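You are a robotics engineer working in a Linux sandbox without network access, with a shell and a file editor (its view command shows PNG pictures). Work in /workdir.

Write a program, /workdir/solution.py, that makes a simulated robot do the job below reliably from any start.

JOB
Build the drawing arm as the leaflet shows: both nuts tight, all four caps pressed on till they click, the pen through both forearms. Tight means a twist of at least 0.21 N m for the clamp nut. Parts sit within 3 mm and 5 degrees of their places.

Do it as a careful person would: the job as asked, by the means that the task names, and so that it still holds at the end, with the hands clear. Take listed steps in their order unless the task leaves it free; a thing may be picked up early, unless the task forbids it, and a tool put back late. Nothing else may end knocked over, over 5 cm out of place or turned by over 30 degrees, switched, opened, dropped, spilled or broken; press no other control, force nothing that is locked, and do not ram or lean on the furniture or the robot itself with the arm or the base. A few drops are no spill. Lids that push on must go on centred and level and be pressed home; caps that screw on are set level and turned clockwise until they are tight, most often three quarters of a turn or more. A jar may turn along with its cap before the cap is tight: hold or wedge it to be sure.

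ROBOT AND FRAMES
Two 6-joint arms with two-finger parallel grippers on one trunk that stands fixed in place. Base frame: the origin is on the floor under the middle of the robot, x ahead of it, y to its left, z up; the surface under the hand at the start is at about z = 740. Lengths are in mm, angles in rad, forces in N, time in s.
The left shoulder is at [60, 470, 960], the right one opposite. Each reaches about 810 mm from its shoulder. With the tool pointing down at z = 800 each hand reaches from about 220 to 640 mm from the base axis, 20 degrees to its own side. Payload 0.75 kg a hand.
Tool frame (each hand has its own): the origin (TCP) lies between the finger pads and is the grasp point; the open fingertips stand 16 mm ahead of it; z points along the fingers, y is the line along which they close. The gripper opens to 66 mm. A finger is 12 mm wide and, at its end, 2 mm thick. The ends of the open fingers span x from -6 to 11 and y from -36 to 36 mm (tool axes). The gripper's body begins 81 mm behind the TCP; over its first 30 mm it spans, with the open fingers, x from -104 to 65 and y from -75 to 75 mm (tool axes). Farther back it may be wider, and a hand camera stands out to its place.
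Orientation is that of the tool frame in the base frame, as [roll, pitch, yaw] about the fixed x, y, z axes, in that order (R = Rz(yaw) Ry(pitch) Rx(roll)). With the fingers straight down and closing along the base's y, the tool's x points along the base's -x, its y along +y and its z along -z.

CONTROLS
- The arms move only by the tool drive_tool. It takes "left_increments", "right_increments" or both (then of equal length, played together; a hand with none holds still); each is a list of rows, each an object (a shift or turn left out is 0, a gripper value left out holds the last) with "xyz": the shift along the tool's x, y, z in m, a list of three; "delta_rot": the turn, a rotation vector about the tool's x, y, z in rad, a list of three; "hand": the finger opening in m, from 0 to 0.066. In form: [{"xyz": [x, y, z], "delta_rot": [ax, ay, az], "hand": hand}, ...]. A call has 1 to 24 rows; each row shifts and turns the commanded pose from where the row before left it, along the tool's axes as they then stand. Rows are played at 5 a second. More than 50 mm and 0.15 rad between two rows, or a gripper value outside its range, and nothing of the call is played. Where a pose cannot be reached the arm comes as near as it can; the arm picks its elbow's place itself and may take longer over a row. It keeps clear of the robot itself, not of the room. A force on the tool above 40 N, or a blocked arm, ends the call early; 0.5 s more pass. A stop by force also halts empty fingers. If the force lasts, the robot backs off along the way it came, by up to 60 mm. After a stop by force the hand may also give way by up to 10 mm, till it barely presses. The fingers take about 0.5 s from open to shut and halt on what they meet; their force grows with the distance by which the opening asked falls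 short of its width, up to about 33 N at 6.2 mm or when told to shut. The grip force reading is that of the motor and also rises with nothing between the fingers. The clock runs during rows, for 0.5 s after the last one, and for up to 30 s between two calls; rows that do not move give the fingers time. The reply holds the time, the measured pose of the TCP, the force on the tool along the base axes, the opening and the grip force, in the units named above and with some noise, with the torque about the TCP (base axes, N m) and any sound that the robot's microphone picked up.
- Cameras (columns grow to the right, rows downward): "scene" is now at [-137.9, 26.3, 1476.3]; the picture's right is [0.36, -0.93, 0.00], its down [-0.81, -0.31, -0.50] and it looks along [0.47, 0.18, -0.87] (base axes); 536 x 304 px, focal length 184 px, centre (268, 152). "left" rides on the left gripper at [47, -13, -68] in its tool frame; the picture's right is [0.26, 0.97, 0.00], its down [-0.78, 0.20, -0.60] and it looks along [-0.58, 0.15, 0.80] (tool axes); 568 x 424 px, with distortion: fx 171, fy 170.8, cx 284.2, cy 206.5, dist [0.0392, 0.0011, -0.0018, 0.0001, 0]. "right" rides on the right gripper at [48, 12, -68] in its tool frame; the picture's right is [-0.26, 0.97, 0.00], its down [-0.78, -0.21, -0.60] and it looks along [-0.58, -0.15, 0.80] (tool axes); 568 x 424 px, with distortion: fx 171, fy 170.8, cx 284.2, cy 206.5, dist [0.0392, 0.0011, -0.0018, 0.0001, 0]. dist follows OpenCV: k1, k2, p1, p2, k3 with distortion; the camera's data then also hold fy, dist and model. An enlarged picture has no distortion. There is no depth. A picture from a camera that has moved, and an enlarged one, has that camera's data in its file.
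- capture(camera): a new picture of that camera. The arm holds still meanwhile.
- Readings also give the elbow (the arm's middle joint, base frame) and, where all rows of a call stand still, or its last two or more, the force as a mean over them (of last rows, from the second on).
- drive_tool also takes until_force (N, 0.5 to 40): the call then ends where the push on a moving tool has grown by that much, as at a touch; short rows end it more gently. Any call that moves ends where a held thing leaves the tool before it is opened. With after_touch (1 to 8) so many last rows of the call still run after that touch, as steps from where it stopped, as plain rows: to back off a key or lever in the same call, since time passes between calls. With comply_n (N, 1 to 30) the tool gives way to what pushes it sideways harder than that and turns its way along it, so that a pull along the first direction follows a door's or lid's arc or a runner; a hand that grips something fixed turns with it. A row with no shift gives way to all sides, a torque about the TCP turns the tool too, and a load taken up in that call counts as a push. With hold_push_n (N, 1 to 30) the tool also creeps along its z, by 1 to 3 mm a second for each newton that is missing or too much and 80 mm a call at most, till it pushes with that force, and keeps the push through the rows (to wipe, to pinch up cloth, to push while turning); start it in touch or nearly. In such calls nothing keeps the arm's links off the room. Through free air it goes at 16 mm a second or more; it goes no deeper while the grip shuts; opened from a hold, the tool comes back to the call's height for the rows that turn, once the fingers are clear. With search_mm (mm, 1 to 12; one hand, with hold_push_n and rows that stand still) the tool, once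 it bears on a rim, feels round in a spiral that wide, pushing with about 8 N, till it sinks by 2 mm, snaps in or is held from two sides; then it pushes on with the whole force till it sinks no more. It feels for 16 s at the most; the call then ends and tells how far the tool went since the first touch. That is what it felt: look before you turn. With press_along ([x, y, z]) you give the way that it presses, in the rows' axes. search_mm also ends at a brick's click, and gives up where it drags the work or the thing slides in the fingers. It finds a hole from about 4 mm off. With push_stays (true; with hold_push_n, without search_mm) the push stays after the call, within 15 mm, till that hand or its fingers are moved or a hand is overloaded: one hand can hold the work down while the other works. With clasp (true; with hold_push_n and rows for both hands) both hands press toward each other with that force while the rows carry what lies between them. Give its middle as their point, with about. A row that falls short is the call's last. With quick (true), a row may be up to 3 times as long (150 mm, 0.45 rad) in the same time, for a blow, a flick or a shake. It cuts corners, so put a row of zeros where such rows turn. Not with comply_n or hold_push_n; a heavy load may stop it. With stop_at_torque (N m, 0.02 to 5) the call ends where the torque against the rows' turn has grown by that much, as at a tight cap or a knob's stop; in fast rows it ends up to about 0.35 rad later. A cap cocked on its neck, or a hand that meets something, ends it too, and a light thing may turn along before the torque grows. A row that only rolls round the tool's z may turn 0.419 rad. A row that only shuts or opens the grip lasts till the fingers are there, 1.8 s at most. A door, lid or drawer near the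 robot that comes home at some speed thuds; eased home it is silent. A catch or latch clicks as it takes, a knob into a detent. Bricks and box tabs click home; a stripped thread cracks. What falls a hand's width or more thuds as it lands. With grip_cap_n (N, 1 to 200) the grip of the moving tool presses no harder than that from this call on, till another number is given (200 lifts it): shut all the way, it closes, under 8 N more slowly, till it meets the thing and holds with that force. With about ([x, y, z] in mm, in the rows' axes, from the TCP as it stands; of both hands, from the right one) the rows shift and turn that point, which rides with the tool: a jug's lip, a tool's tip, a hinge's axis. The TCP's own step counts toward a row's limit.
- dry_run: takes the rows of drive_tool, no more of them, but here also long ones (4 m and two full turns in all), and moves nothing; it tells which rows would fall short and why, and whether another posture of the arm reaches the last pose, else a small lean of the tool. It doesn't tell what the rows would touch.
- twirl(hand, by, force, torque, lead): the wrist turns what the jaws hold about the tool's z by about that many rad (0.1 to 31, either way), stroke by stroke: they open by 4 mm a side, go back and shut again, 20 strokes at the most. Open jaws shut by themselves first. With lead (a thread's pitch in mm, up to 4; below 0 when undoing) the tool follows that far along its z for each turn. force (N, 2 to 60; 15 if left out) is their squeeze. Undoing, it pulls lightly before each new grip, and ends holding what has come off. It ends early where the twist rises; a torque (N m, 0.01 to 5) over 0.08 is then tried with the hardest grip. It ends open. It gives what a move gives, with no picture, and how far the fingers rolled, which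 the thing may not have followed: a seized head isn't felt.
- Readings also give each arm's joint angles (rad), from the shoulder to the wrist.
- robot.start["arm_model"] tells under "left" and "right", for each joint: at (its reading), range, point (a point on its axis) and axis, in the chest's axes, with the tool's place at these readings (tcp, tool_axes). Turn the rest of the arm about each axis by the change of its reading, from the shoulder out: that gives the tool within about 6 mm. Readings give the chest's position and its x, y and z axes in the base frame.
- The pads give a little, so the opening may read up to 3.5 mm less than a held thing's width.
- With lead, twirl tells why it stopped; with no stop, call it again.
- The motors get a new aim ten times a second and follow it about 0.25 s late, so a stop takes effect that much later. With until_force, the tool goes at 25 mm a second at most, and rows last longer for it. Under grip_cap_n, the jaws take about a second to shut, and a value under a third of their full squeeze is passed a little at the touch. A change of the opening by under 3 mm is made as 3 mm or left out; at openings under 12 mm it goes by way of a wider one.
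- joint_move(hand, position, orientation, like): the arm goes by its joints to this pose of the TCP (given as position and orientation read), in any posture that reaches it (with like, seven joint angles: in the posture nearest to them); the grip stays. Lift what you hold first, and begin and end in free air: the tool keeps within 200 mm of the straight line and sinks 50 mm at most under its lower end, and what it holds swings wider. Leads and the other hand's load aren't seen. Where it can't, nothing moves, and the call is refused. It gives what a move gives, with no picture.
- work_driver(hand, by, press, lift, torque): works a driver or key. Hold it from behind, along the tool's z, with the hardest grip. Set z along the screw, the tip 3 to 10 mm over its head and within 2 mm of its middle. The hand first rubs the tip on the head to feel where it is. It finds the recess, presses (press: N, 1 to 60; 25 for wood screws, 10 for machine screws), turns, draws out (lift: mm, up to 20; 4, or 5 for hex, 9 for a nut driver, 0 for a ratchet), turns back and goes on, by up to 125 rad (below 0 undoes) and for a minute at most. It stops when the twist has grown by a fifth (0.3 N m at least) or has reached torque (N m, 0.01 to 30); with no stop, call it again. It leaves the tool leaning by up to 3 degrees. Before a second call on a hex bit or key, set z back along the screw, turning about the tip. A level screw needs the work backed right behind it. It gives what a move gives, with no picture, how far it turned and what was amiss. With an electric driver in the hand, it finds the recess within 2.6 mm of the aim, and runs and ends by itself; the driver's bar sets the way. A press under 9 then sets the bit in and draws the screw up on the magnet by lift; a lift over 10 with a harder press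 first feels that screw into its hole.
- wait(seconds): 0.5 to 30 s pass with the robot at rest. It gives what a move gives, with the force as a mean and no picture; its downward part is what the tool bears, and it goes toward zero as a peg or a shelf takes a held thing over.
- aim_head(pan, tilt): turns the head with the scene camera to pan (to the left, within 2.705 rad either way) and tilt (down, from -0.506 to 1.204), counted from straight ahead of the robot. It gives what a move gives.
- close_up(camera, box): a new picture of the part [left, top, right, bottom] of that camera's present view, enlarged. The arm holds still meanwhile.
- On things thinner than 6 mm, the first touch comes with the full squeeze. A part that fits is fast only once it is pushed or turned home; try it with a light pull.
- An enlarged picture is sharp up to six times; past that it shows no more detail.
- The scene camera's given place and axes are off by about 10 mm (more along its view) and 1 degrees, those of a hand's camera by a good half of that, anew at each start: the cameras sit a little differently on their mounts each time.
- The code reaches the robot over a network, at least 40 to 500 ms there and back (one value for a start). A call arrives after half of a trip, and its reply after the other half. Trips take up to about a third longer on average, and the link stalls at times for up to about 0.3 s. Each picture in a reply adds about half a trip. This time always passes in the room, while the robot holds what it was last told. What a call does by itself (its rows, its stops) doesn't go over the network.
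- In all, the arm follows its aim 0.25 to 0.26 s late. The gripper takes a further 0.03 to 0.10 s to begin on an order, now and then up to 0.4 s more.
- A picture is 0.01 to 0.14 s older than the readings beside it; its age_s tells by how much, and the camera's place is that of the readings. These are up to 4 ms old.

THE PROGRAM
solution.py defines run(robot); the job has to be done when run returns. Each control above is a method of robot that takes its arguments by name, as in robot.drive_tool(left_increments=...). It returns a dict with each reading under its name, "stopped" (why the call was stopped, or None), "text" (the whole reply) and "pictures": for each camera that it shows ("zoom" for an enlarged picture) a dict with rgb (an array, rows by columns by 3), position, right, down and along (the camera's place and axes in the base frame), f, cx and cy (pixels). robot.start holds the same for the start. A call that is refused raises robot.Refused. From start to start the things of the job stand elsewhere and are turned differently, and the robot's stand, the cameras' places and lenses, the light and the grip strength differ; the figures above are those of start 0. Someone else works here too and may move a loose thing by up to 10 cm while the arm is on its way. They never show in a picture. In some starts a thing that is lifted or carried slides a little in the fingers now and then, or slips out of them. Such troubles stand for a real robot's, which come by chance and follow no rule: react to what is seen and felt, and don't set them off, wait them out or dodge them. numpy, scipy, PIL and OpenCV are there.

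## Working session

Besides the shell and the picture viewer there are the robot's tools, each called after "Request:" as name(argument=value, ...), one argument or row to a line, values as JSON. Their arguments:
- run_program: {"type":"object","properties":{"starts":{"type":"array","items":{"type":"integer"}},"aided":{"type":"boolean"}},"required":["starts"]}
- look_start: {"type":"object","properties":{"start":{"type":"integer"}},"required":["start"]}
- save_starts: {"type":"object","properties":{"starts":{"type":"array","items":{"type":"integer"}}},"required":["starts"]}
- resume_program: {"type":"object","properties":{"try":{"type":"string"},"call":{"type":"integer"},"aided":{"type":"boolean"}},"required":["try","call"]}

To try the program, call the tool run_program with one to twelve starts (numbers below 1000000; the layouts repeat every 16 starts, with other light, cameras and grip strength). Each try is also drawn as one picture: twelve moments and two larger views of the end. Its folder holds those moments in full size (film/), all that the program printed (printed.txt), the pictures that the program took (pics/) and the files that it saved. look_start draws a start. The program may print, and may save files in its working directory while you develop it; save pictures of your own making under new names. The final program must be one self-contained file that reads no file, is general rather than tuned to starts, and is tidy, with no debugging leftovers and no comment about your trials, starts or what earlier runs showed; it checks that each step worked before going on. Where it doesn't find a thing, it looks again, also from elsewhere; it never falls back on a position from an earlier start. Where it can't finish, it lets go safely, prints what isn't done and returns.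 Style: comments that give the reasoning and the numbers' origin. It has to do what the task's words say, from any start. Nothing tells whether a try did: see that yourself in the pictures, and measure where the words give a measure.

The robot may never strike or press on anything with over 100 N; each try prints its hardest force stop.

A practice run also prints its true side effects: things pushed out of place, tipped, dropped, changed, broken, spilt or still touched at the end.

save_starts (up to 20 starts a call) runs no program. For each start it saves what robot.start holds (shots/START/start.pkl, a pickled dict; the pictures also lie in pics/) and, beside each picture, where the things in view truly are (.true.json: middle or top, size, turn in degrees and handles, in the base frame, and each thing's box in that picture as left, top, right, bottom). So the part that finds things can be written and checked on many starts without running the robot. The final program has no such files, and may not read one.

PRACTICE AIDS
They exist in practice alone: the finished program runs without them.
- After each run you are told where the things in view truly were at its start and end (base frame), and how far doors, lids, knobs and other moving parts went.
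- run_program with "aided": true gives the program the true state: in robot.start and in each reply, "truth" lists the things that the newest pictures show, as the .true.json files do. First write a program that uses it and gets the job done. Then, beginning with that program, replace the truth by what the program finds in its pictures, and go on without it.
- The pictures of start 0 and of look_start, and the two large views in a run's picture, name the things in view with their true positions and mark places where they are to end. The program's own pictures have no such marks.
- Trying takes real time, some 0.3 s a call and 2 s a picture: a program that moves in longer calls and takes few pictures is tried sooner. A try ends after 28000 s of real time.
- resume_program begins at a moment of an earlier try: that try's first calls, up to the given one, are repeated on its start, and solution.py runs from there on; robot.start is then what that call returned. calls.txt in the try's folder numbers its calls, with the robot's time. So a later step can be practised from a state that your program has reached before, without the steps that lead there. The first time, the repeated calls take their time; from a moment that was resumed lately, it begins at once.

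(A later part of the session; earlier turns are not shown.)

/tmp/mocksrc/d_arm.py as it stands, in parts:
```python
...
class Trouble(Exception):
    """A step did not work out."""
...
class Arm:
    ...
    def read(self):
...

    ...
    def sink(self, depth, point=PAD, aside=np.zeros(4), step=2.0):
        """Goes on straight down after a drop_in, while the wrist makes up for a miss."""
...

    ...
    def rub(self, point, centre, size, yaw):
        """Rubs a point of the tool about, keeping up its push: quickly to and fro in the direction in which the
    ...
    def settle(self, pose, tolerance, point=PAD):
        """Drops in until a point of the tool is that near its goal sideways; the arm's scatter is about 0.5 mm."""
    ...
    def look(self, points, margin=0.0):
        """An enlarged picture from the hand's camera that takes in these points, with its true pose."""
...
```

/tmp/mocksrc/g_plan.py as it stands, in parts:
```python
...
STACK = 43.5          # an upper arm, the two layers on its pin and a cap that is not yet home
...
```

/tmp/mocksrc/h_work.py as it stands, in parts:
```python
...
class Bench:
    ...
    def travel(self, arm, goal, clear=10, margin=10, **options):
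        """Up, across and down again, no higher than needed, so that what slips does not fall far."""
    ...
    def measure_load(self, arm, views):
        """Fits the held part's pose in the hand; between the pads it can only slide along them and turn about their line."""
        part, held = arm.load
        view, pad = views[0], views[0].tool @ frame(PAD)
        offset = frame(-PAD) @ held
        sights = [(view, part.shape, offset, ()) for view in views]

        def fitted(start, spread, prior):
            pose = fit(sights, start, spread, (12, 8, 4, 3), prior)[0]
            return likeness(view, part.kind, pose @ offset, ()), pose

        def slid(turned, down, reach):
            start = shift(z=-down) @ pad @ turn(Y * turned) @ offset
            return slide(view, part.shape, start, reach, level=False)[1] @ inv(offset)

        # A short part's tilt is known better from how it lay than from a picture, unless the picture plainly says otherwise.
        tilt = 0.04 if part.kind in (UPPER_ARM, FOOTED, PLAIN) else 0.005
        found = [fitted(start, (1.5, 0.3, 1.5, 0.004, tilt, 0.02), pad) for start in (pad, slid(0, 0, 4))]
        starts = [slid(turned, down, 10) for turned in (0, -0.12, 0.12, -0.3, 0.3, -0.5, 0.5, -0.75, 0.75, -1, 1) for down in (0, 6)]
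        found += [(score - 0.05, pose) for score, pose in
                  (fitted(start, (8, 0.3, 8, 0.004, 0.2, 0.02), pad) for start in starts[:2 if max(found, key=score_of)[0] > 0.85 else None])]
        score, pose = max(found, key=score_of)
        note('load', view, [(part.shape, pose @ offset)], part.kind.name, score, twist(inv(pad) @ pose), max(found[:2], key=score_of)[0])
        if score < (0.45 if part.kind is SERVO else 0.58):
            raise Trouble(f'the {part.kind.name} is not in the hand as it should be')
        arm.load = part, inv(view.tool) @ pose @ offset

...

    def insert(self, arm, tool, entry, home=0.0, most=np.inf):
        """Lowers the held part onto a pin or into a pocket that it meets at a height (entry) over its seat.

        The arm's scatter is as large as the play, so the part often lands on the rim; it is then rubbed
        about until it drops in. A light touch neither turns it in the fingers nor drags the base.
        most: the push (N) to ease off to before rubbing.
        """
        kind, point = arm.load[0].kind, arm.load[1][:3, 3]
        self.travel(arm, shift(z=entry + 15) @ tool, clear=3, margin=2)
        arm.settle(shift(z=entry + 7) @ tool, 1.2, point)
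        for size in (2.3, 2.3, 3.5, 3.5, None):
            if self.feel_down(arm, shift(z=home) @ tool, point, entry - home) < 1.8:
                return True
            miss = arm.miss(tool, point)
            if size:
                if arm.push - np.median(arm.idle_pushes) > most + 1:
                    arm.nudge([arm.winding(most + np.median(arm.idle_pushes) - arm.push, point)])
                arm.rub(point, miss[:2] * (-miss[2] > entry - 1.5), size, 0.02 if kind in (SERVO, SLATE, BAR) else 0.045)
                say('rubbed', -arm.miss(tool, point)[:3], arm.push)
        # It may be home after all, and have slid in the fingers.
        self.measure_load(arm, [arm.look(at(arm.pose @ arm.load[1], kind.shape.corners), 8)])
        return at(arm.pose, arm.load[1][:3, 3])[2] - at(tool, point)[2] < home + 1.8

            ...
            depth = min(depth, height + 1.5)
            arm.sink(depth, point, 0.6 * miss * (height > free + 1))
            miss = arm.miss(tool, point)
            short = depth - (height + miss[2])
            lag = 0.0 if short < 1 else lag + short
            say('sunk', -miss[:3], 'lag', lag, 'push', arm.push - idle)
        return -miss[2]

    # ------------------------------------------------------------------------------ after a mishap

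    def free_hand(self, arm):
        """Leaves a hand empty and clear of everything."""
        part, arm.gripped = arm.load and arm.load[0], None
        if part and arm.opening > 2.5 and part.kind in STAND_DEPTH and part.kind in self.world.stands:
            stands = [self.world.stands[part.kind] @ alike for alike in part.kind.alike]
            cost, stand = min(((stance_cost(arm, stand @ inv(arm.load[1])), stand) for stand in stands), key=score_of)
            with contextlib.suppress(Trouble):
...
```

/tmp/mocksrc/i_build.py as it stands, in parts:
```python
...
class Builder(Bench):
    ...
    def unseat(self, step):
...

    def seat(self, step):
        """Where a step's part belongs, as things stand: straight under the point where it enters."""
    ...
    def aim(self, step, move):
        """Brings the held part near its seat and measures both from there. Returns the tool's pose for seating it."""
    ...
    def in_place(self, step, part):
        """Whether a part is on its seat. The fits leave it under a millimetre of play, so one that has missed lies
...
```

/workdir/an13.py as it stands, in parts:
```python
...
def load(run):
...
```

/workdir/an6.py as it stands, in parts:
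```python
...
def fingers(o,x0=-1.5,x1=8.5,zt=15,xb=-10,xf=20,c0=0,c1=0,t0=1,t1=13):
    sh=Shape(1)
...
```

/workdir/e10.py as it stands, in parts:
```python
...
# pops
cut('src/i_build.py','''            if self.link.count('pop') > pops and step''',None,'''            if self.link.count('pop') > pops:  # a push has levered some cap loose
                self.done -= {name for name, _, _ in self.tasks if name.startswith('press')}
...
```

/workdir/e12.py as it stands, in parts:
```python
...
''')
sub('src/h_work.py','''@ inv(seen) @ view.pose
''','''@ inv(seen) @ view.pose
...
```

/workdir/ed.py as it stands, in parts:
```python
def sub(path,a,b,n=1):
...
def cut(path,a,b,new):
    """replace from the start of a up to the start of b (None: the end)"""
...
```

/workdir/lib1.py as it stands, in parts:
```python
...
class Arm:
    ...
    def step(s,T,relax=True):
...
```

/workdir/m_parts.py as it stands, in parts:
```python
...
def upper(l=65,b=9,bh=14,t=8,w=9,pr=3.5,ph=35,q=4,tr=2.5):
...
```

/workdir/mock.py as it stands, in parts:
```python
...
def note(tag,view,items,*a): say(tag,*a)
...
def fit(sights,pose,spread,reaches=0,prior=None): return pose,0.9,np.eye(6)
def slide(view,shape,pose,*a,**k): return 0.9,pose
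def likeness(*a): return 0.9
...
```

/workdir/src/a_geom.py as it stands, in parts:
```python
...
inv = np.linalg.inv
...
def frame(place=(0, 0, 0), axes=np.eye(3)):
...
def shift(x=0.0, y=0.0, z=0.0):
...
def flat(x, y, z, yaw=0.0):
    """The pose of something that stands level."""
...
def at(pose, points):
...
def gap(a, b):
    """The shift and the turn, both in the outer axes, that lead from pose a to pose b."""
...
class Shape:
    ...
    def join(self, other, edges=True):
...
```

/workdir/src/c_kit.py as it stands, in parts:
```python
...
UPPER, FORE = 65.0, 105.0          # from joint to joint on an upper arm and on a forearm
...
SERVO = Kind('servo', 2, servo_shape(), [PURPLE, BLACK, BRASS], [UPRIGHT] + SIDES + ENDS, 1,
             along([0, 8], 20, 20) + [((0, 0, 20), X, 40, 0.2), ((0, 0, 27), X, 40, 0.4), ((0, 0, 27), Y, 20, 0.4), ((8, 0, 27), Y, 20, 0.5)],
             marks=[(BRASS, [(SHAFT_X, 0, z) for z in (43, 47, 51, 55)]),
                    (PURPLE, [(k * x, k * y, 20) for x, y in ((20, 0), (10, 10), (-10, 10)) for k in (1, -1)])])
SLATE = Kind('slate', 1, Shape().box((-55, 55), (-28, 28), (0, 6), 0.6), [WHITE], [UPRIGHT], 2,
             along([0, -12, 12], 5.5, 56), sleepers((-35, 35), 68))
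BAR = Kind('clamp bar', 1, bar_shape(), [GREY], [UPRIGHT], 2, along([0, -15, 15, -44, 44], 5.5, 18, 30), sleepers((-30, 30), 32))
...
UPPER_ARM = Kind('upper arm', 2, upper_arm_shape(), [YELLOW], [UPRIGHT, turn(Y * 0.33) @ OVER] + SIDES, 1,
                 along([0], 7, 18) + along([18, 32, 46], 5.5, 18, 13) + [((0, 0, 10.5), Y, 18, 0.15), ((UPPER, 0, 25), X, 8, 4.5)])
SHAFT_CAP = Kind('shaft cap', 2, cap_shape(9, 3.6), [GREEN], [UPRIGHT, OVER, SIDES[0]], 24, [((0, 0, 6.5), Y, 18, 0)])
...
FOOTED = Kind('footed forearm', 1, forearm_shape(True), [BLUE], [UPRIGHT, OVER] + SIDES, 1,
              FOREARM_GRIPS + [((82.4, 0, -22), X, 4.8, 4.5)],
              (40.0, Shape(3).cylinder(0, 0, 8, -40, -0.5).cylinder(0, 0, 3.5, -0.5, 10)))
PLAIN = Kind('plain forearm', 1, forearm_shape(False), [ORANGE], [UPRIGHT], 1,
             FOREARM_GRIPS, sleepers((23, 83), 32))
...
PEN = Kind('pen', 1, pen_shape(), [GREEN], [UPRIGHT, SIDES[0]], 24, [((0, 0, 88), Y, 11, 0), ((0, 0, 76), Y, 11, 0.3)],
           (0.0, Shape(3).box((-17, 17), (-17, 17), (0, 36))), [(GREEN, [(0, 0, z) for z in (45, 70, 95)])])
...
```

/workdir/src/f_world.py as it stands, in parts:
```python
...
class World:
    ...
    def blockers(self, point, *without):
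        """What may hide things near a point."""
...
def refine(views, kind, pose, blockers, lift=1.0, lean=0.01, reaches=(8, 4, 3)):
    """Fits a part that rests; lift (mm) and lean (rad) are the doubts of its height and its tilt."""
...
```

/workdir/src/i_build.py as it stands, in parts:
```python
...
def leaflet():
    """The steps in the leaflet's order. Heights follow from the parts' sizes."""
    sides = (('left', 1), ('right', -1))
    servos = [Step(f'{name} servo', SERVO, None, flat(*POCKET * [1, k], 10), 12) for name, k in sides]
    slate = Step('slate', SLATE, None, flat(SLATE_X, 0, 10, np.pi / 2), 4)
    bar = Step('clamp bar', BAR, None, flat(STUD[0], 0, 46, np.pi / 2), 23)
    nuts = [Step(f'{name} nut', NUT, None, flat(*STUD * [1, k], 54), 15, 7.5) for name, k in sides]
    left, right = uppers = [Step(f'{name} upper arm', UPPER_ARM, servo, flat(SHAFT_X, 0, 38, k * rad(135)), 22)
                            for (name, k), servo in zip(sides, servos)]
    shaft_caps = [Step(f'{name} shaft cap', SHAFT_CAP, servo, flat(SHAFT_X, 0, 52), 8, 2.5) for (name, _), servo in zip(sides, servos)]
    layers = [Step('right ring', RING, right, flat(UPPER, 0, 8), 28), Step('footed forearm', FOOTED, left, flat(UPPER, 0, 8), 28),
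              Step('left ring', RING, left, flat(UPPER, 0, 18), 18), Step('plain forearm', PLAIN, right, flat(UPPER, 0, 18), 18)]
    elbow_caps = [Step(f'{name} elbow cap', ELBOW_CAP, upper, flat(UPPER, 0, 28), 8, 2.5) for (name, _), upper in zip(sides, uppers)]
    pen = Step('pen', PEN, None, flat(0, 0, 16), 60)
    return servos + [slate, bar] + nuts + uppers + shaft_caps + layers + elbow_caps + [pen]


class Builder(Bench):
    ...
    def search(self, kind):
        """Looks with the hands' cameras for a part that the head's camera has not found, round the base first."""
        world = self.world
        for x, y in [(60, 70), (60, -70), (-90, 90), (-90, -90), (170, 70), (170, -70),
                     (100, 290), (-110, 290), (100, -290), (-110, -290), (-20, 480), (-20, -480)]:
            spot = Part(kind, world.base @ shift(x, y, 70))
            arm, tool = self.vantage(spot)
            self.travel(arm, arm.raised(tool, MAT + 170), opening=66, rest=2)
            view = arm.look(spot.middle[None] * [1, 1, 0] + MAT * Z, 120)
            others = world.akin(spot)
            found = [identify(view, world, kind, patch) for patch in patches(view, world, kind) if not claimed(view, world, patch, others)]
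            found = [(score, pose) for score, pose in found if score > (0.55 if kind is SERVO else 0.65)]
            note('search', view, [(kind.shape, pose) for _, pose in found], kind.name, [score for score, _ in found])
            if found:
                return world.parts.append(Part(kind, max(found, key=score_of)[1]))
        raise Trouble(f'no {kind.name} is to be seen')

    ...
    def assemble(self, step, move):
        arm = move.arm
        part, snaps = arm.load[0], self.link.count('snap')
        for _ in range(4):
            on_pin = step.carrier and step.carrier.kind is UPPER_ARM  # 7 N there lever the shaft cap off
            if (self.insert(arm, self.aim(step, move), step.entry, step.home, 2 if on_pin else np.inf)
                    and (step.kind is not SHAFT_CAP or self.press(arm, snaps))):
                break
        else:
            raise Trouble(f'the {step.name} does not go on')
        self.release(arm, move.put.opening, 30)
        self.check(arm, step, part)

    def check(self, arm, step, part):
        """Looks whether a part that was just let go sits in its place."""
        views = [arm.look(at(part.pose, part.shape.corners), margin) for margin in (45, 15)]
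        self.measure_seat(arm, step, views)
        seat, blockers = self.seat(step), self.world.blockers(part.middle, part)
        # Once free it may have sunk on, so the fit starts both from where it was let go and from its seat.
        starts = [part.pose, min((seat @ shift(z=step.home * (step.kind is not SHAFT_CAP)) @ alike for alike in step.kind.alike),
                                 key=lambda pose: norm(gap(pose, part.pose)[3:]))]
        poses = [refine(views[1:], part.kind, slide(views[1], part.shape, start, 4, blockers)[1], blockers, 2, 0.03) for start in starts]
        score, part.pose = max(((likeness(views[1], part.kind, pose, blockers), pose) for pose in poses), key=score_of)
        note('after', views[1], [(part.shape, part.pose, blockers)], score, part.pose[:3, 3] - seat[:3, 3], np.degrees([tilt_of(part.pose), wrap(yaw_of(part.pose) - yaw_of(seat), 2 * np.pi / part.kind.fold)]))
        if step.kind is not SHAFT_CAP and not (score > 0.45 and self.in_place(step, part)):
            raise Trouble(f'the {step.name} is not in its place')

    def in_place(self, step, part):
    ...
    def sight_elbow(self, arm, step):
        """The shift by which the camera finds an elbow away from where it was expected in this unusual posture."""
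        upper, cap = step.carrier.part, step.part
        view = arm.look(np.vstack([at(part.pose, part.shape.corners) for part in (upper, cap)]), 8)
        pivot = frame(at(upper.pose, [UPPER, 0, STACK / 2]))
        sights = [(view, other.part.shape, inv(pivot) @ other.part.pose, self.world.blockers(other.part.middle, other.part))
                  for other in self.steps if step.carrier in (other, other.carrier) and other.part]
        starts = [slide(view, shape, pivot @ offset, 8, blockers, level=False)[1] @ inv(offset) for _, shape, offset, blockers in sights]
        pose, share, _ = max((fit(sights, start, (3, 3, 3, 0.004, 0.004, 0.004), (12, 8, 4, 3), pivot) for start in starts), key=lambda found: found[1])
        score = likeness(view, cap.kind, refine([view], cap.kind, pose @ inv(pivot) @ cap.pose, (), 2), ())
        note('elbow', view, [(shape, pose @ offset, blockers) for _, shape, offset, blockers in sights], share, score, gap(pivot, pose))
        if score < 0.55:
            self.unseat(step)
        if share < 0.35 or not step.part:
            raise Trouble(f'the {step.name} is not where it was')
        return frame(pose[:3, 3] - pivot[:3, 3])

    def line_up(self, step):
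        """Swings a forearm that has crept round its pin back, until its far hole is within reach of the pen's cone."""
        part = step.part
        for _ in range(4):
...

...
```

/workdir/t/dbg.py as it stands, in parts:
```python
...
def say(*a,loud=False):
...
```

```bash
cd /workdir && cat > an51.py <<'E'
import glob,re,collections,sys
D=collections.defaultdict(list)
for log in sorted(glob.glob(f'runs/{sys.argv[1]}_*/log.txt')):
    task=''; L=open(log).read().split('\n')
    for i,l in enumerate(L):
        if ' TASK ' in l: task=re.sub(r'(left|right) ','',l.split(' TASK ')[1])
        m=re.match(r'\d+ '+sys.argv[2]+r' (?:[a-z ]+ )?(\d\.\d\d)',l)
        if m: D[task].append(m[1][1:]+('T' if 'TROUBLE' in L[i+1] else ''))
for k,v in D.items(): print(k,' '.join(sorted(v)))
E
python3 an51.py 026 after; echo; python3 an51.py 026 carrier | cut -c1-250
```

```text
fit the servo .64 .64 .67 .68 .70 .71 .71 .72 .74 .74 .76 .76 .76 .76 .76 .76 .77 .77 .77 .77 .77 .78 .83 .88
fit the slate .00 .00 .00 .00 .00 .00 .00 .00 .00 .00 .00T .99
fit the clamp bar .96 .97 .98 .98 .98 .99 .99 .99 .99 .99 .99 .99
fit the nut .85 .89 .91 .91 .92 .92 .92 .92 .92 .92 .92 .92 .92 .92 .92 .93 .93 .94 .94 .94 .96
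fit the upper arm .75 .77 .82 .83 .84 .84 .84 .84 .85 .88 .88 .88 .90 .93 .93 .95 .95 .96 .96 .98
fit the shaft cap .87 .89 .89 .89 .91 .91 .91 .91 .92 .92 .92 .93 .93 .94 .94 .94 .94 .94 .94 .94 .95 .95
fit the ring .00 .85 .86 .91 .91 .92 .92 .93 .94 .95 .98 .98 .98 .99 .99 .99 .99 .99
fit the footed forearm .76 .78 .79 .79 .80 .80 .83 .86 .88
fit the plain forearm .72 .77 .77 .81 .82T .84 .88 .90
fit the elbow cap .88 .93 .96
fit the pen .58

fit the upper arm .66 .70 .71 .75 .75 .78 .79 .80 .80 .80 .80 .80 .81 .81 .81 .82 .82 .82 .83 .83 .83 .83 .83 .84 .84 .84 .84 .84 .85 .85 .85 .85 .86 .87 .87 .87 .87 .87 .87 .87 .88 .89 .90
fit the shaft cap .62 .62 .70 .70 .71 .75 .78 .79 .80 .80 .80 .81 .81 .82 .82 .83 .83 .84 .85 .85 .86 .86 .86 .87 .88 .88 .88 .88 .88 .89 .89 .89 .89 .89 .90 .90 .90 .90 .90 .91 .92 .92 .92 .96 .98
fit the ring .62 .73 .74 .77 .77 .77 .78 .78 .78 .80 .80 .82 .83 .83 .85 .85 .86 .89 .89 .89 .91 .91 .92 .92 .92 .93 .93 .93 .94 .95 .95 .95 .96 .96 .97 .98
fit the footed forearm .74 .76 .76 .76 .76 .77 .78 .82 .82 .82 .82 .83 .84 .84 .84 .85 .85 .88 .90 .91
fit the plain forearm .76 .77 .77 .81 .82 .83 .85 .85 .86 .86 .89 .89 .94 .94 .95 .95
fit the elbow cap .44 .44 .51 .55 .55 .59 .65 .70 .71 .72 .73 .74 .75 .76 .78 .78 .78 .81 .83 .83 .83 .84 .85 .86 .88 .88 .88 .89 .90 .90 .91 .93 .94 .95 .95
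fit the pen .67 .77
```

```bash
cd /workdir && cat src/g_plan.py
```

```text
# ----------------------------------------------------------------------------------------------
# Planning. The hand comes straight down on everything, so a map of heights tells where it fits.
# ----------------------------------------------------------------------------------------------

MOST_LEAN = rad(53)   # of the hand from the vertical
STACK = 43.5          # an upper arm, the two layers on its pin and a cap that is not yet home
STAND_OFF = 32.0      # how far back from a pinch the level hand comes down
PINCH_HEIGHT = 950.0  # where the wrist changes from bent down to bent up


class Terrain:
    """The height of what stands on the table, in cells of 1 mm."""

    CORNER = np.array([100.0, -800.0])

    def __init__(self, world, *without):
        self.heights, self.grown, self.stances = np.full((1500, 760), TABLE, np.float32), {}, {}
        self.failed = world.failed
        pieces = [at(pose, piece) for shape, pose in [(MAT_SHAPE, world.mat), (LEAFLET, world.leaflet)] + world.solids(*without)
                  for piece in shape.pieces]
        for part in world.loose():
            if part.kind in STAND_DEPTH and part not in without and tilt_of(part.pose) < 0.2:  # a touch tips it off its stand
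                pieces += [(at(part.pose, piece)[:, None] + 6 * np.array([X, Y, -X, -Y])).reshape(-1, 3) for piece in part.shape.pieces]
        for piece in sorted(pieces, key=lambda piece: piece[:, 2].max()):
            outline = cv2.convexHull(np.round((piece[:, :2] - self.CORNER) * 8).astype(np.int32))
            cv2.fillConvexPoly(self.heights, outline, float(piece[:, 2].max()), shift=3)

    def under(self, points, margin):
        """The greatest height within a margin of each point."""
        if margin not in self.grown:
            side = round(0.414 * margin)  # a square and a diamond add up to an octagon
            self.grown[margin] = cv2.dilate(cv2.dilate(self.heights, np.ones((2 * side + 1,) * 2)),
                                            cv2.getStructuringElement(cv2.MORPH_CROSS, (3, 3)), iterations=margin - side)
        u, v = np.clip(np.round(points[:, :2] - self.CORNER).astype(int), 0, [759, 1499]).T
        return self.grown[margin][v, u]

    def room(self, points, margin):
        return float((points[:, 2] - self.under(points, margin)).min())

    def misgivings(self, tool, width, opening):
        """The cost of a narrow place for the fingers, and of a pose like one that has failed before."""
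        narrow = [self.room(at(tool, finger_points(round(span))), margin) < 0 for span, margin in ((width, 5), (opening, 5), (width, 3))]
        narrow.append(self.room(at(tool, PALM_POINTS), 18) < 0)
        return 0.3 * sum(narrow) + sum(norm(gap(tool, other) / [25, 25, 25, 0.4, 0.4, 0.4]) < 1 for other in self.failed)

    def opening_for(self, tool, width):
        """The widest useful opening with which the hand fits round something here, or None."""
        if self.room(at(tool, PALM_POINTS), 7) > 4 and self.room(at(tool, finger_points(round(width))), 1) > 0.9:
            for spare in (16, 11, 7):
                opening = min(round(width + spare), 66)
                if self.room(at(tool, finger_points(opening)), 2) > 0.9:
                    return opening
        return None


@functools.lru_cache(None)
def finger_points(opening):
    """Points on the fingers, and round the carriages at their roots, which reach 30 mm farther out."""
    roots = [(x, side * (opening / 2 + y), z) for x in (-20, -7, 6, 19, 31) for y in (20, 30) for z in (-50, -65, -80) for side in (1, -1)]
    return np.vstack([fingers_shape(opening).edges[:, :3], roots])


Grasp = collections.namedtuple('Grasp', 'tool middle width cost')  # tool and middle in the part's frame
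Stance = collections.namedtuple('Stance', 'cost tool opening pose')  # the hand's pose, and the part's with it
Move = collections.namedtuple('Move', 'cost arm grasp take put stopover', defaults=[None])  # stopover: how it then lies


@functools.lru_cache(None)
def grasps_of(kind):
    """Every way to hold a part: at each of its grips, from all round the line of closing, more or less deep."""
    found, points = [], kind.shape.edges[:, :3]
    for (middle, line, width, cost), angle, back in itertools.product(kind.grips, np.arange(72) * np.pi / 36, (0, 1.6, 3.2)):
        approach = turn(line * angle)[:3, :3] @ -Z
        for closing in (line, -line):
            axes = np.array([cross(closing, approach), closing, approach]).T
            tool = frame(middle - axes @ (PAD + [0, 0, back]), axes)
            local = at(inv(tool), points)
            if not fingers_shape(round(width + 1.4)).holds(local, 0) and not PALM.holds(local, 4):
                askew = 4 * abs(wrap(angle)) * (kind is NUT)  # a nut goes onto its stud best from an upright hand
                found.append(Grasp(tool, np.array(middle, float), width, cost + 0.12 * back + askew))
    return found


def near_trunk(tool):
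    """Whether the robot would hold the hand back from its own body; the bounds are from dry runs."""
    x, z = (tool[..., k, :3] @ PALM.corners.T + tool[..., k, 3:] for k in (0, 2))
    return (x < np.interp(z, (838, 880), (210, 176))).any(-1)


def stance_cost(arm, tools):
    """How awkward a pose of the hand is, or each of a stack of them: infinity where it is out of reach."""
    costs = np.full(tools.shape[:-2], np.inf)
    near = ((-tools[..., 2, 2] > math.cos(MOST_LEAN)) & (np.abs(tools[..., 2, 1]) < 0.3)
            & (arm.chain.stretch(tools) < STRETCH + 20))
    tools = tools[near]
    strain, lean = arm.strain(tools), np.arccos(np.minimum(-tools[:, 2, 2], 1))
    # The camera measures best across its line of sight, so that line should be steep.
    slant = np.arccos(np.minimum(-tools[:, 2, :3] @ unit(PAD - arm.mount[:3, 3]), 1))
    cost = (0.7 * strain ** 2 + 0.8 * strain ** 4 + 20 * (strain - 1).clip(0) + 0.7 * lean ** 2
            + (slant - 0.5).clip(0) ** 2 + 2 * np.abs(tools[:, 2, 1]))
    costs[near] = np.where((strain < 1.15) & ~near_trunk(tools), cost, np.inf)
    return costs[()]


class Stances:
    """For each arm and grasp, the ways to hold a part that is in one of some poses."""

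    def __init__(self, arms, terrain, kind, poses):
        self.terrain, self.grasps, self.found = terrain, grasps_of(kind), {}
        self.poses = np.array([pose @ alike for pose in poses for alike in kind.alike])
        tools = self.poses @ np.array([grasp.tool for grasp in self.grasps])[:, None]
        self.costs = np.array([stance_cost(arm, tools) for arm in arms])

    def best(self, index):
        """The cheapest stance at which the hand fits, or None; room to open wide is worth something."""
        if index not in self.found:
            grasp, best = self.grasps[index[1]], None
            for cost, pose in sorted(zip(self.costs[index], self.poses), key=score_of):
                if cost >= (best.cost if best else np.inf):
                    break
                tool = pose @ grasp.tool
                opening = self.terrain.opening_for(tool, grasp.width)
                if opening:
                    cost += 0.04 * (min(grasp.width + 16, 66) - opening) + self.terrain.misgivings(tool, grasp.width, opening)
                    if not best or cost < best.cost:
                        best = Stance(cost, tool, opening, pose)
            self.found[index] = best
        return self.found[index]


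def plan_move(arms, terrain, kind, starts, goals, limit=np.inf):
    """The cheapest way for one hand to carry a part from one of these poses to one of those, or None."""
    def stances(poses):
        key = np.array(poses).tobytes()
        if key not in terrain.stances:
            terrain.stances[key] = Stances(arms, terrain, kind, poses)
        return terrain.stances[key]

    takes, puts, best = stances(starts), stances(goals), None
    least = takes.costs.min(2) + puts.costs.min(2) + [grasp.cost for grasp in takes.grasps]
    for index in zip(*np.unravel_index(np.argsort(least, axis=None), least.shape)):
        if least[index] >= limit:
            break
        grasp, take = takes.grasps[index[1]], takes.best(index)
        put = take and puts.best(index)
        if put and grasp.cost + take.cost + put.cost < limit:
            limit = grasp.cost + take.cost + put.cost
            best = Move(limit, arms[index[0]], grasp, take, put)
    return best


def plan_carry(arms, terrain, part, goals, limit=np.inf):
    """A move for a part as it lies. At the arm's full reach a long part is taken askew; it rolls square in the grip."""
    move = plan_move(arms, terrain, part.kind, [part.pose], goals, limit)
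    if move is None and part.kind.fold < 24 and limit == np.inf:
        axis = frame([0, 0, part.kind.grips[0][0][2]])
        rolled = [part.pose @ axis @ turn(X * roll) @ inv(axis) for roll in (-0.22, -0.16, -0.1, 0.1, 0.16, 0.22)]
        move = plan_move(arms, terrain, part.kind, rolled, goals)
    return move


def free_spots(arms, world, terrain, part, keep_out, reach):
    """Level places with so many mm of room all round, the handiest for both arms first."""
    grid = np.array([(x, y, 0.0) for x in range(265, 600, 15) for y in range(-405, 406, 15)])
    grid[:, 2] = world.level(grid)
    rim = [world.level(grid + reach * turn(Z * k * np.pi / 4)[:3, 0]) == grid[:, 2] for k in range(8)]
    safe = [world.in_bounds(spot - 50 * X) for spot in grid]  # well back from the table's edge
    grid = grid[np.all(rim, 0) & safe & (grid[:, 2] <= MAT + 10) & (terrain.under(grid, reach) < grid[:, 2] + 1) & ~keep_out(grid, reach)]
    far = np.max([np.linalg.norm(grid - arm.chain.shoulder, axis=1) for arm in arms], 0)
    spots = []
    for spot in grid[np.argsort(far + 0.3 * np.linalg.norm(grid - part.middle, axis=1))]:
        if all(norm(spot - other) > 50 for other in spots):
            spots.append(spot)
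    return spots[:12]


def nowhere(points, margin):
    return np.zeros(len(points), bool)


def plan_stopover(arms, world, part, seats, keep_out=nowhere):
    """A move that puts a part down more upright, or where a hand can take it on to its seat: (cost of both, move)."""
    kind, terrain, best = part.kind, Terrain(world, part), (np.inf, None)
    # The slate lies handy for both arms, but a white ring would not show on it.
    spots = [[*other.middle[:2], MAT + 16] for other in world.parts if other.seated and other.kind is SLATE and kind is not RING]
    spots += free_spots(arms, world, terrain, part, keep_out, min(int(kind.radius) + 16, 34))

    def lies_free(pose):
        points = at(pose, kind.shape.edges[::3, :3])
        level = world.level(points, 4)
        return np.ptp(np.r_[level, world.level(points, -4)]) == 0 and terrain.under(points, 8).max() < level[0] + 1 and not keep_out(points, 8).any()

    def places(rest):
        """For each spot, the poses in which the part may lie there in this way, and those to let it go in.

        A small part that is being turned over is let go 0.2 rad short of it and falls the rest, which spares the hand some lean.
        """
        axis = cross(part.pose[2, :3], rest[2, :3])
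        short = rest @ turn(0.2 * unit(axis)) if norm(axis) > 0.8 and not kind.stand else rest
        yaws = np.arange(0, 2 * np.pi / (kind.fold if abs(short[2, 2]) > 0.99 else 1), np.pi / 6)
        if kind in STAND_DEPTH and rest is UPRIGHT:
            return [[(world.stands[kind] @ turn(Z * yaw),) * 2 for yaw in yaws if abs(wrap(yaw)) < 0.6]] if kind in world.stands else []
        pairs = [[(kind.lying(rest, *spot, yaw), kind.lying(short, *spot, yaw)) for yaw in yaws] for spot in spots
                 if rest is not OVER or norm(spot - part.middle) > 40]
        return list(filter(None, ([pair for pair in choices if lies_free(pair[0])] for choices in pairs)))

    def onward(pose):
        """The cost of the rest of the way: to the seat, or at least to an upright stopover."""
        move = seats and plan_move(arms, terrain, kind, [pose], seats)
        if move or abs(pose[2, 2]) > 0.9:
            return move.cost if move else 8.0
        move = plan_move(arms, terrain, kind, [pose], [pose for pose, _ in sum(upright[:2], [])][::3])
        return move.cost + 3 if move else 12.0

    # One grip turns a part by a quarter turn at most, and only where the hand has room to lean both ways.
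    # So a part that is upside down, or lies awkwardly, goes onto its side, or to a handier place, first.
    upright = places(UPRIGHT)
    for rest in sorted(kind.rests, key=tilt_of):
        for count, pairs in enumerate(upright if rest is UPRIGHT else places(rest)):
            if count >= 2 and best[0] < 3.5 or count >= 5 and (best[0] < 4.5 or not seats) or count >= 9:
                break
            for pose, goal in pairs:
                move = plan_carry(arms, terrain, part, [goal], best[0])
                if move:
                    best = min(best, (move.cost + onward(pose), move._replace(stopover=pose)), key=score_of)
        if best[1]:
            break
    return best


def plan_pinch(arms, world, upper):
    """An arm and a nearly level pose of its hand, with one finger under an upper arm's end and the other over the cap there.

    The hand dips just enough for its body to clear the mat. The lower finger then meets the end's near rim and the
    upper one the dome's far side, and the line between the two is square to the pads.
    """
    stack = [part for part in world.parts if norm((part.pose[:3, 3] - at(upper.pose, UPPER * X))[:2]) < 8 and part.seated]
    whole, beneath, choices = Terrain(world), Terrain(world, upper, *stack), []
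    for heading, dip, side in itertools.product(rad(np.arange(-60, 61, 15)), rad(np.arange(15, 32, 4)), (1, -1)):
        outward, _, up = (turn(Z * heading) @ turn(-Y * dip))[:3, :3].T
        rim = UPPER * X + 9 * turn(Z * heading)[:3, 0]
        middle = rim + up * (up @ (UPPER * X + STACK * Z - rim) / 2 + 0.5)  # an upper arm lifts more freely than it sinks
        tool = upper.pose @ frame(middle, np.array([cross(outward, side * up), side * up, -outward]).T) @ frame(-PAD) @ shift(z=8)
        ready = tool @ shift(z=-STAND_OFF)
        room = min(min(terrain.room(at(pose, PALM_POINTS), 10), terrain.room(at(pose, finger_points(66)), 4))
                   for terrain, pose in ((beneath, tool), (whole, ready)))
        if room > 8 and not near_trunk(shift(x=-15) @ ready):
            for arm in arms:
                strain = max(arm.strain(pose, -1) for pose in (tool, ready, shift(z=PINCH_HEIGHT - ready[2, 3]) @ ready))
                choices.append((strain + 2 * dip + 0.5 * abs(heading) + whole.misgivings(ready, 66, 66) + 9 * (strain > 1), arm, tool))
    if not choices or min(choices, key=score_of)[0] > 9:
        raise Trouble('no hand gets round the elbow')
    return min(choices, key=score_of)[1:]
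```

```bash
cd /workdir && grep -n -A14 "def check(" src_026/i_build.py; grep -h -E "after 0.00" runs/026_*/log.txt; grep -l "after 0.00" runs/026_*/log.txt | head -3;  grep -B1 "after 0.00" runs/026_start19/log.txt
```

```text
262:    def check(self, arm, step, part):
263-        """Looks whether a part that was just let go sits in its place."""
264-        views = [arm.look(at(part.pose, part.shape.corners), margin) for margin in (45, 15)]
265-        self.measure_seat(arm, step, views)
266-        seat, blockers = self.seat(step), self.world.blockers(part.middle, part)
267-        # Once free it may have sunk on, so the fit starts both from where it was let go and from its seat.
268-        starts = [part.pose, min((seat @ shift(z=step.home * (step.kind is NUT)) @ alike for alike in step.kind.alike),
269-                                 key=lambda pose: norm(gap(pose, part.pose)[3:]))]
270-        poses = [refine(views[1:], part.kind, slide(views[1], part.shape, start, 4, blockers)[1], blockers, 2, 0.03) for start in starts]
271-        score, part.pose = max(((likeness(views[1], part.kind, pose, blockers), pose) for pose in poses), key=score_of)
272-        note('after', views[1], [(part.shape, part.pose, blockers)], score, part.pose[:3, 3] - seat[:3, 3], np.degrees([tilt_of(part.pose), wrap(yaw_of(part.pose) - yaw_of(seat), 2 * np.pi / part.kind.fold)]))
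273-        if step.kind not in CAPS and not (score > 0.45 and self.in_place(step, part)):
274-            raise Trouble(f'the {step.name} is not in its place')
275-
276-    def in_place(self, step, part):
```

```bash
cd /workdir && grep -h -E " after " runs/026_*/log.txt | awk '$3>=0.995' | head -14
```

```text
172 after 1.00 [-0.0 -0.1 0.3] [0.3 0.2]
179 after 1.00 [-0.4 0.1 0.3] [0.1 0.1]
186 after 1.00 [-0.5 0.3 0.2] [0.2 -0.1]
176 after 1.00 [0.1 -0.1 0.3] [0.2 0.0]
736 after 1.00 [-0.0 -0.3 -0.1] [1.1 -0.2]
232 after 1.00 [-0.0 0.1 0.2] [0.3 -0.2]
179 after 1.00 [-0.3 0.1 0.1] [0.3 0.0]
217 after 1.00 [0.6 0.2 0.2] [0.3 -0.1]
190 after 1.00 [0.8 -0.4 2.3] [3.5 0.4]
229 after 1.00 [0.4 -0.1 -0.0] [0.3 -0.1]
829 TROUBLE fit the left elbow cap: the right arm was stopped: stopped in row 4 (right hand): the force on the tool passed its limit at 40 N (the readings are from after the stop); the commanded pose is now the measured one
261 after 1.00 [0.5 -0.4 0.2] [0.3 0.0]
234 after 1.00 [-0.2 -0.7 0.2] [0.2 -0.1]
```

```bash
cd /workdir && cat > e13.py <<'E'
from ed import *
H,I='src/h_work.py','src/i_build.py'
cut(H,'''        # A short part's tilt is known better''','''        note('load',''','''        # A short part's tilt is known better from how it lay than from a picture, unless the picture plainly says otherwise.
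        long = part.kind in (UPPER_ARM, FOOTED, PLAIN)
        found = [fitted(start, (1.5, 0.3, 1.5, 0.004, 0.04 if long else 0.005, 0.02), pad) for start in (pad, slid(0, 0, 4))]
        turns, fair = [0], max(found, key=score_of)[0]
        if fair < (0.85 if part.kind.fold < 24 else 0.8):  # it may have slid or swung; a cap may have been mistaken end for end
            turns += [k * turned for turned in (0.12, 0.3, 0.5, 0.75, 1) for k in (1, -1)] + [np.pi] * bool(part.shape.mouths)
        for turned, down in itertools.product(turns, (0, 6)):
            score, pose = fitted(slid(turned, down, 10), (8, 0.3, 8, 0.004, 0.2 if long or len(turns) > 1 else 0.005, 0.02), pad)
            found.append((score - 0.05, pose))
        score, pose = max(found, key=score_of)
''')
cut(H,'''    def insert(self''','''    # ------------------------------------------------------------------------------ after a mishap''','''    def insert(self, arm, tool, entry, home=0.0, light=False):
        """Lowers the held part onto a pin or into a pocket that it meets at a height (entry) over its seat.

        The arm's scatter is as large as the play, so the part often lands on the rim; it is then rubbed
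        about until it drops in. A light touch neither turns it in the fingers nor drags the base.
        """
        kind, point = arm.load[0].kind, arm.load[1][:3, 3]
        self.travel(arm, shift(z=entry + 15) @ tool, clear=3, margin=2)
        arm.settle(shift(z=entry + 7) @ tool, 1.2, point)
        for size in (2.3, 2.3, 3.5, 3.5, None):
            if self.feel_down(arm, shift(z=home) @ tool, point, entry - home, light) < 1.8:
                return True
            miss = arm.miss(tool, point)
            if size:
                arm.rub(point, miss[:2] * (-miss[2] > entry - 1.5), size, 0.02 if kind in (SERVO, SLATE, BAR) else 0.045)
                say('rubbed', -arm.miss(tool, point)[:3], arm.push)
        # It may be home after all, and have slid in the fingers.
        self.measure_load(arm, [arm.look(at(arm.pose @ arm.load[1], kind.shape.corners), 8)])
        return at(arm.pose, arm.load[1][:3, 3])[2] - at(tool, point)[2] < home + 1.8

    def feel_down(self, arm, tool, point, free=np.inf, light=False):
        """Sinks toward a pose by small steps until something holds the hand up. Returns how high over the pose.

        Down to the height free nothing can touch yet, and the wrist keeps putting the aim right.
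        light: stop at about 2 N, which is too little to read, so that the hand's lag alone must tell.
        """
        usual, lag, miss = np.median(arm.idle_pushes), 0.0, arm.miss(tool, point)
        idle = np.clip(arm.idle_pushes[-1], usual, usual + 1.5)
        for _ in range(40):
            height = -miss[2]
            # Through free air the push reads within 2 N of its usual value, and the hand lags by a millimetre.
            if height < (1.8 if lag > 1 else 0.7) or arm.push > idle + (1 if lag > 2.2 else 3.2) or light and lag > 2.8:
                break
            depth = height - free + 3 if free + 1 < height < free + 4 else np.clip(5 + idle - arm.push, 2, 4)
            depth = min(depth, max(height + 0.3, 1.5) if light else height + 1.5)
            arm.sink(depth, point, 0.6 * miss * (height > free + 1))
            miss = arm.miss(tool, point)
            short = depth - (height + miss[2])
            lag = 0.0 if short < 1 else lag + short
            say('sunk', -miss[:3], 'lag', lag, 'push', arm.push - idle)
        return -miss[2]

''')
sub(I,'''            on_pin = step.carrier and step.carrier.kind is UPPER_ARM  # 7 N there lever the shaft cap off
            if (self.insert(arm, self.aim(step, move), step.entry, step.home, 2 if on_pin else np.inf)''','''            on_pin = step.carrier and step.carrier.kind is UPPER_ARM  # 3 N there lever the shaft cap off
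            if (self.insert(arm, self.aim(step, move), step.entry, step.home, light=on_pin)''')
sub(I,'flat(UPPER, 0, 28), 8, 2.5)','flat(UPPER, 0, 28), 8, 3.5)')
sub('src/g_plan.py','STACK = 43.5 ','STACK = 44.5 ')
sub(I,'''        if step.kind is not SHAFT_CAP and not (score > 0.45 and self.in_place(step, part)):
            raise Trouble(f'the {step.name} is not in its place')
''','''        if step.kind is not SHAFT_CAP and not (score > (0.45 if step.kind in (SERVO, PEN) else 0.62) and self.in_place(step, part)):
            raise Trouble(f'the {step.name} is not in its place')
''')
sub(I,'''                     (100, 290), (-110, 290), (100, -290), (-110, -290), (-20, 480), (-20, -480)]:''','''                     (100, 290), (-110, 290), (100, -290), (-110, -290), (-20, 480), (-20, -480), (230, 320), (230, -320)]:''')
cut(I,'''        upper, cap = step.carrier.part, step.part
        view = arm.look''','''    def line_up''','''        upper, cap = step.carrier.part, step.part
        cap.pose = upper.pose @ step.pose @ shift(z=step.home)
        view = arm.look(np.vstack([at(part.pose, part.shape.corners) for part in (upper, cap)]), 8)
        pivot = frame(at(upper.pose, [UPPER, 0, STACK / 2]))
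        sights = [(view, other.part.shape, inv(pivot) @ other.part.pose, self.world.blockers(other.part.middle, other.part))
                  for other in self.steps if step.carrier in (other, other.carrier) and other.part]
        starts = [slide(view, shape, pivot @ offset, 8, blockers, level=False)[1] @ inv(offset) for _, shape, offset, blockers in sights]
        pose, share, _ = max((fit(sights, start, (3, 3, 3, 0.004, 0.004, 0.004), (12, 8, 4, 3), pivot) for start in starts), key=lambda found: found[1])
        caps = [refine([view], cap.kind, shift(z=z) @ pose @ inv(pivot) @ cap.pose, (), 2) for z in (-3.5, -1.5, 0, 1.5)]
        score = max(likeness(view, cap.kind, found, ()) for found in caps)
        note('elbow', view, [(shape, pose @ offset, blockers) for _, shape, offset, blockers in sights], share, score, gap(pivot, pose))
        if score < 0.55:
            self.unseat(step)
        if share < 0.35 or not step.part:
            raise Trouble(f'the {step.name} is not where it was')
        return frame(pose[:3, 3] - pivot[:3, 3])

''')
E
python3 e13.py; cat ed.py; cat src/e_calibrate.py; sed -n 1,30p src/a_geom.py; cat mock.py | head -70
```

```text
def sub(path,a,b,n=1):
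    s=open(path).read(); assert s.count(a)>=1,(path,a[:70]); open(path,'w').write(s.replace(a,b) if n==0 else s.replace(a,b,n))
def cut(path,a,b,new):
    """replace from the start of a up to the start of b (None: the end)"""
    s=open(path).read(); i=s.index(a); j=len(s) if b is None else s.index(b,i+1); open(path,'w').write(s[:i]+new+s[j:])
# ----------------------------------------------------------------------------------------------
# Calibration. The readings are some degrees off, but nearly all of that is a fixed error in each
# joint's zero, in the arm's foot and in the camera's mount. The base serves as the target.
# ----------------------------------------------------------------------------------------------

def sight_base(view, guess, doubt):
    """The base's pose in one picture, whose camera may be off by doubt (1: some 30 mm and 4 degrees)."""
    shape, eye = BASE, view.pose[:3, 3]
    tries = []
    for roll, scale in itertools.product((0, -0.05, 0.05), repeat=2):
        pose = view.pose @ turn(Z * roll * doubt) @ inv(view.pose) @ guess
        tries.append(slide(view, shape, frame((pose[:3, 3] - eye) * scale * doubt) @ pose, 50 * doubt, level=False))
    pose = max(tries, key=lambda found: found[0])[1]
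    return fit([(view, shape, np.eye(4), ())], pose, (30, 30, 30, 0.1, 0.1, 0.1), (16, 12, 8, 4, 3))


def calibration_poses(arm, base, count):
    """Views of the base from high enough to be safe, as unlike one another in the joints as can be."""
    random, found = np.random.default_rng(0), []
    for _ in range(6000):
        place = base[:3, 3] + random.uniform([-260, -150, 150], [60, 330, 240]) * [1, arm.sign, 1]
        lean = turn(Z * random.uniform(-np.pi, np.pi))[:3, 0] * random.uniform(0, 0.75)
        pose = frame(place) @ turn(lean) @ turn(Z * random.uniform(-np.pi, np.pi)) @ DOWN
        x, y, z = at(inv(pose @ arm.mount) @ base, [30, 0, 10])
        # The upper part of a hand's picture is free of fingers.
        if abs(x) < 0.6 * z and -0.75 * z < y < -0.15 * z and z < 400 and place[0] > 250 and arm.strain(pose) < 0.9:
            found.append(arm.angles_for(pose))
    found = np.array(found)
    spread = found / found.std(0)
    chosen = [0]
    while len(chosen) < count:
        chosen.append(int(np.linalg.norm(spread[:, None] - spread[chosen], axis=2).min(1).argmax()))
    return sorted(found[chosen], key=lambda angles: angles[5])


def solve_calibration(arms, sightings, guess):
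    """Fits the arms' errors and the base's place to (arm, joint angles, base as seen by the camera, information)."""
    # The errors to be expected, from the robot's description: foot, camera mount, joint zeros.
    usual = np.r_[3, 3, 3, 0.01, 0.01, 0.005, 6, 6, 8, 0.01, 0.01, 0.01, [0.03] * 6]
    floor = np.diag(np.square([0.2, 0.2, 0.2, 0.001, 0.001, 0.001]))  # what this error model leaves unexplained
    weights = [np.linalg.cholesky(inv(inv(information) + floor)).T for *_, information in sightings]

    def apply(x):
        for arm, errors in zip(arms, x[3:].reshape(len(arms), -1) * usual):
            arm.foot = frame(arm.chain.shoulder) @ untwist(errors[:6]) @ frame(-arm.chain.shoulder)
            arm.mount, arm.zero = arm.given_mount @ untwist(errors[6:12]), errors[12:]
        return flat(guess[0, 3] + 30 * x[0], guess[1, 3] + 30 * x[1], MAT, yaw_of(guess) + 0.1 * x[2])

    def misses(x):
        back = inv(apply(x))
        return np.concatenate([x] + [weight @ twist(back @ arm.pose_at(angles) @ arm.mount @ seen)
                                     for (arm, angles, seen, _), weight in zip(sightings, weights)])

    start = least_squares(misses, np.zeros(3 + 18 * len(arms)), max_nfev=8).x
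    result = least_squares(misses, start, loss='soft_l1', f_scale=2.0, max_nfev=15)
    return apply(result.x), np.linalg.norm(result.fun[len(start):].reshape(-1, 6), axis=1)
import collections
import contextlib
import functools
import itertools
import math

import cv2
import numpy as np
from scipy.optimize import least_squares
from scipy.spatial.transform import Rotation

# ----------------------------------------------------------------------------------------------
# Poses: 4 x 4 matrices, lengths in mm.
# ----------------------------------------------------------------------------------------------

X, Y, Z = np.eye(3)
inv = np.linalg.inv
rad = np.radians


def norm(v):
    return float(np.linalg.norm(v))


def score_of(found):
    return found[0]


def unit(v):
    return v / np.maximum(np.linalg.norm(v, axis=-1, keepdims=True), 1e-12)
# control flow + planning only: the beliefs are the truth, nothing touches
import sys,glob,os,time
os.makedirs('/tmp/mock',exist_ok=True); here='/workdir/'
for f in sorted(glob.glob(os.environ.get('MOCKSRC',here+'src')+'/*.py')): exec(compile(open(f).read(),f,'exec'))
os.chdir('/tmp/mock'); exec(open(here+'t/dbg.py').read()); LIMIT[0]=5000
def note(tag,view,items,*a): say(tag,*a)
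def checkpoint(*a): pass
def fit(sights,pose,spread,reaches=0,prior=None): return pose,0.9,np.eye(6)
def slide(view,shape,pose,*a,**k): return 0.9,pose
def likeness(*a): return 0.9
def patches(*a): return []
def find_parts(view,world): return world.loose()
def stitch(p): return p[0]
Bench.survey=lambda s:s.park()
b=restore(None,sys.argv[1] if os.path.isabs(sys.argv[1]) else here+sys.argv[1])
class Mock:
    Refused=ValueError
    def __init__(s): s.aim={a.side:a.aim.copy() for a in b.arms}; s.r=dict(b.link.reply); s.width=None; s.start=b.start0
    def reply(s,**k):
        for side,p in s.aim.items():
            s.r[side+'_position']=p[:3,3].copy(); s.r[side+'_orientation']=Rotation.from_matrix(p[:3,:3]).as_euler('xyz')
        return {**s.r,'stopped':None,'text':'','heard':None,**k}
    def drive_tool(s,**k):
        side='left' if 'left_increments' in k else 'right'; assert len(k[side+'_increments'])<=24; out={}
        arm=b.arms[side=='right']
        for row in k[side+'_increments']:
            xyz,rot=np.array(row.get('xyz',[0,0,0])),np.array(row.get('delta_rot',[0,0,0]))
            assert norm(xyz)<=.05 and (norm(rot)<=.15 or norm(rot[:2])+norm(xyz)==0 and norm(rot)<=.419),row
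            s.aim[side]=s.aim[side]@untwist(np.r_[xyz*1000,rot])
            if 'hand' in row: s.r[side+'_opening']=row['hand']*1000 or (s.width or 28)-1.2
        if 'stop_at_torque' in k:
            step=b.undone()[0][2]
            if step.part.pose[2,3]-b.seat(step)[2,3]<1.2: out['stopped']='torque'; s.aim[side]=s.aim[side]@turn(-rot*len(k[side+'_increments'])*(.9 if k['stop_at_torque']>.11 else 0))
        names=[f.f_code.co_name for f,_ in traceback.walk_stack(None)]
        if ('press' in names and not b.link.count('snap')-b.link.count('pop')>len(b.built(SHAFT_CAP)+b.built(ELBOW_CAP))) or 'pinch' in names and k[side+'_increments'][0].get('hand')==0: out['heard']='snap'
        return s.reply(**out)
    def joint_move(s,hand,position,orientation,like):
        s.aim[hand]=frame(position,Rotation.from_euler('xyz',orientation).as_matrix()); return s.reply()
    def close_up(s,camera,box):
        pose=b.eye if camera=='scene' else s.aim[camera]@b.arms[camera=='right'].given_mount
        return s.reply(pictures={'zoom':dict(rgb=np.zeros((42,56,3),np.uint8),f=30,cx=28,cy=21,position=pose[:3,3],right=pose[:3,0],down=pose[:3,1],along=pose[:3,2])})
m=b.link.robot=Mock()
Arm.SAG=Arm.FRICTION=np.zeros(6); Arm.push=property(lambda s:2.3); Arm.torque=property(lambda s:0.4)
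_take=Bench.take
def take(self,part,move): m.width=move.grasp.width; _take(self,part,move); m.width=None
Bench.take=take
def identify(view,world,kind,*a): return 0.0,np.eye(4)
b.link.sounds=['snap']*len(b.built(SHAFT_CAP)+b.built(ELBOW_CAP))
if len(sys.argv)>2: exec(sys.argv[2])
t0=time.time(); b.build(); b.park()
print('next',[t[0] for t in b.undone()][:1],CALLS[0],round(time.time()-t0))
print(''.join(l[:95]+'\n' for l in open('log.txt').read().split('\n') if ' move ' in l or ' pinch ' in l and '[' in l or 'TASK' in l and 'fit' in l).replace('\n',' | ').replace('TASK fit the','\n'))
```

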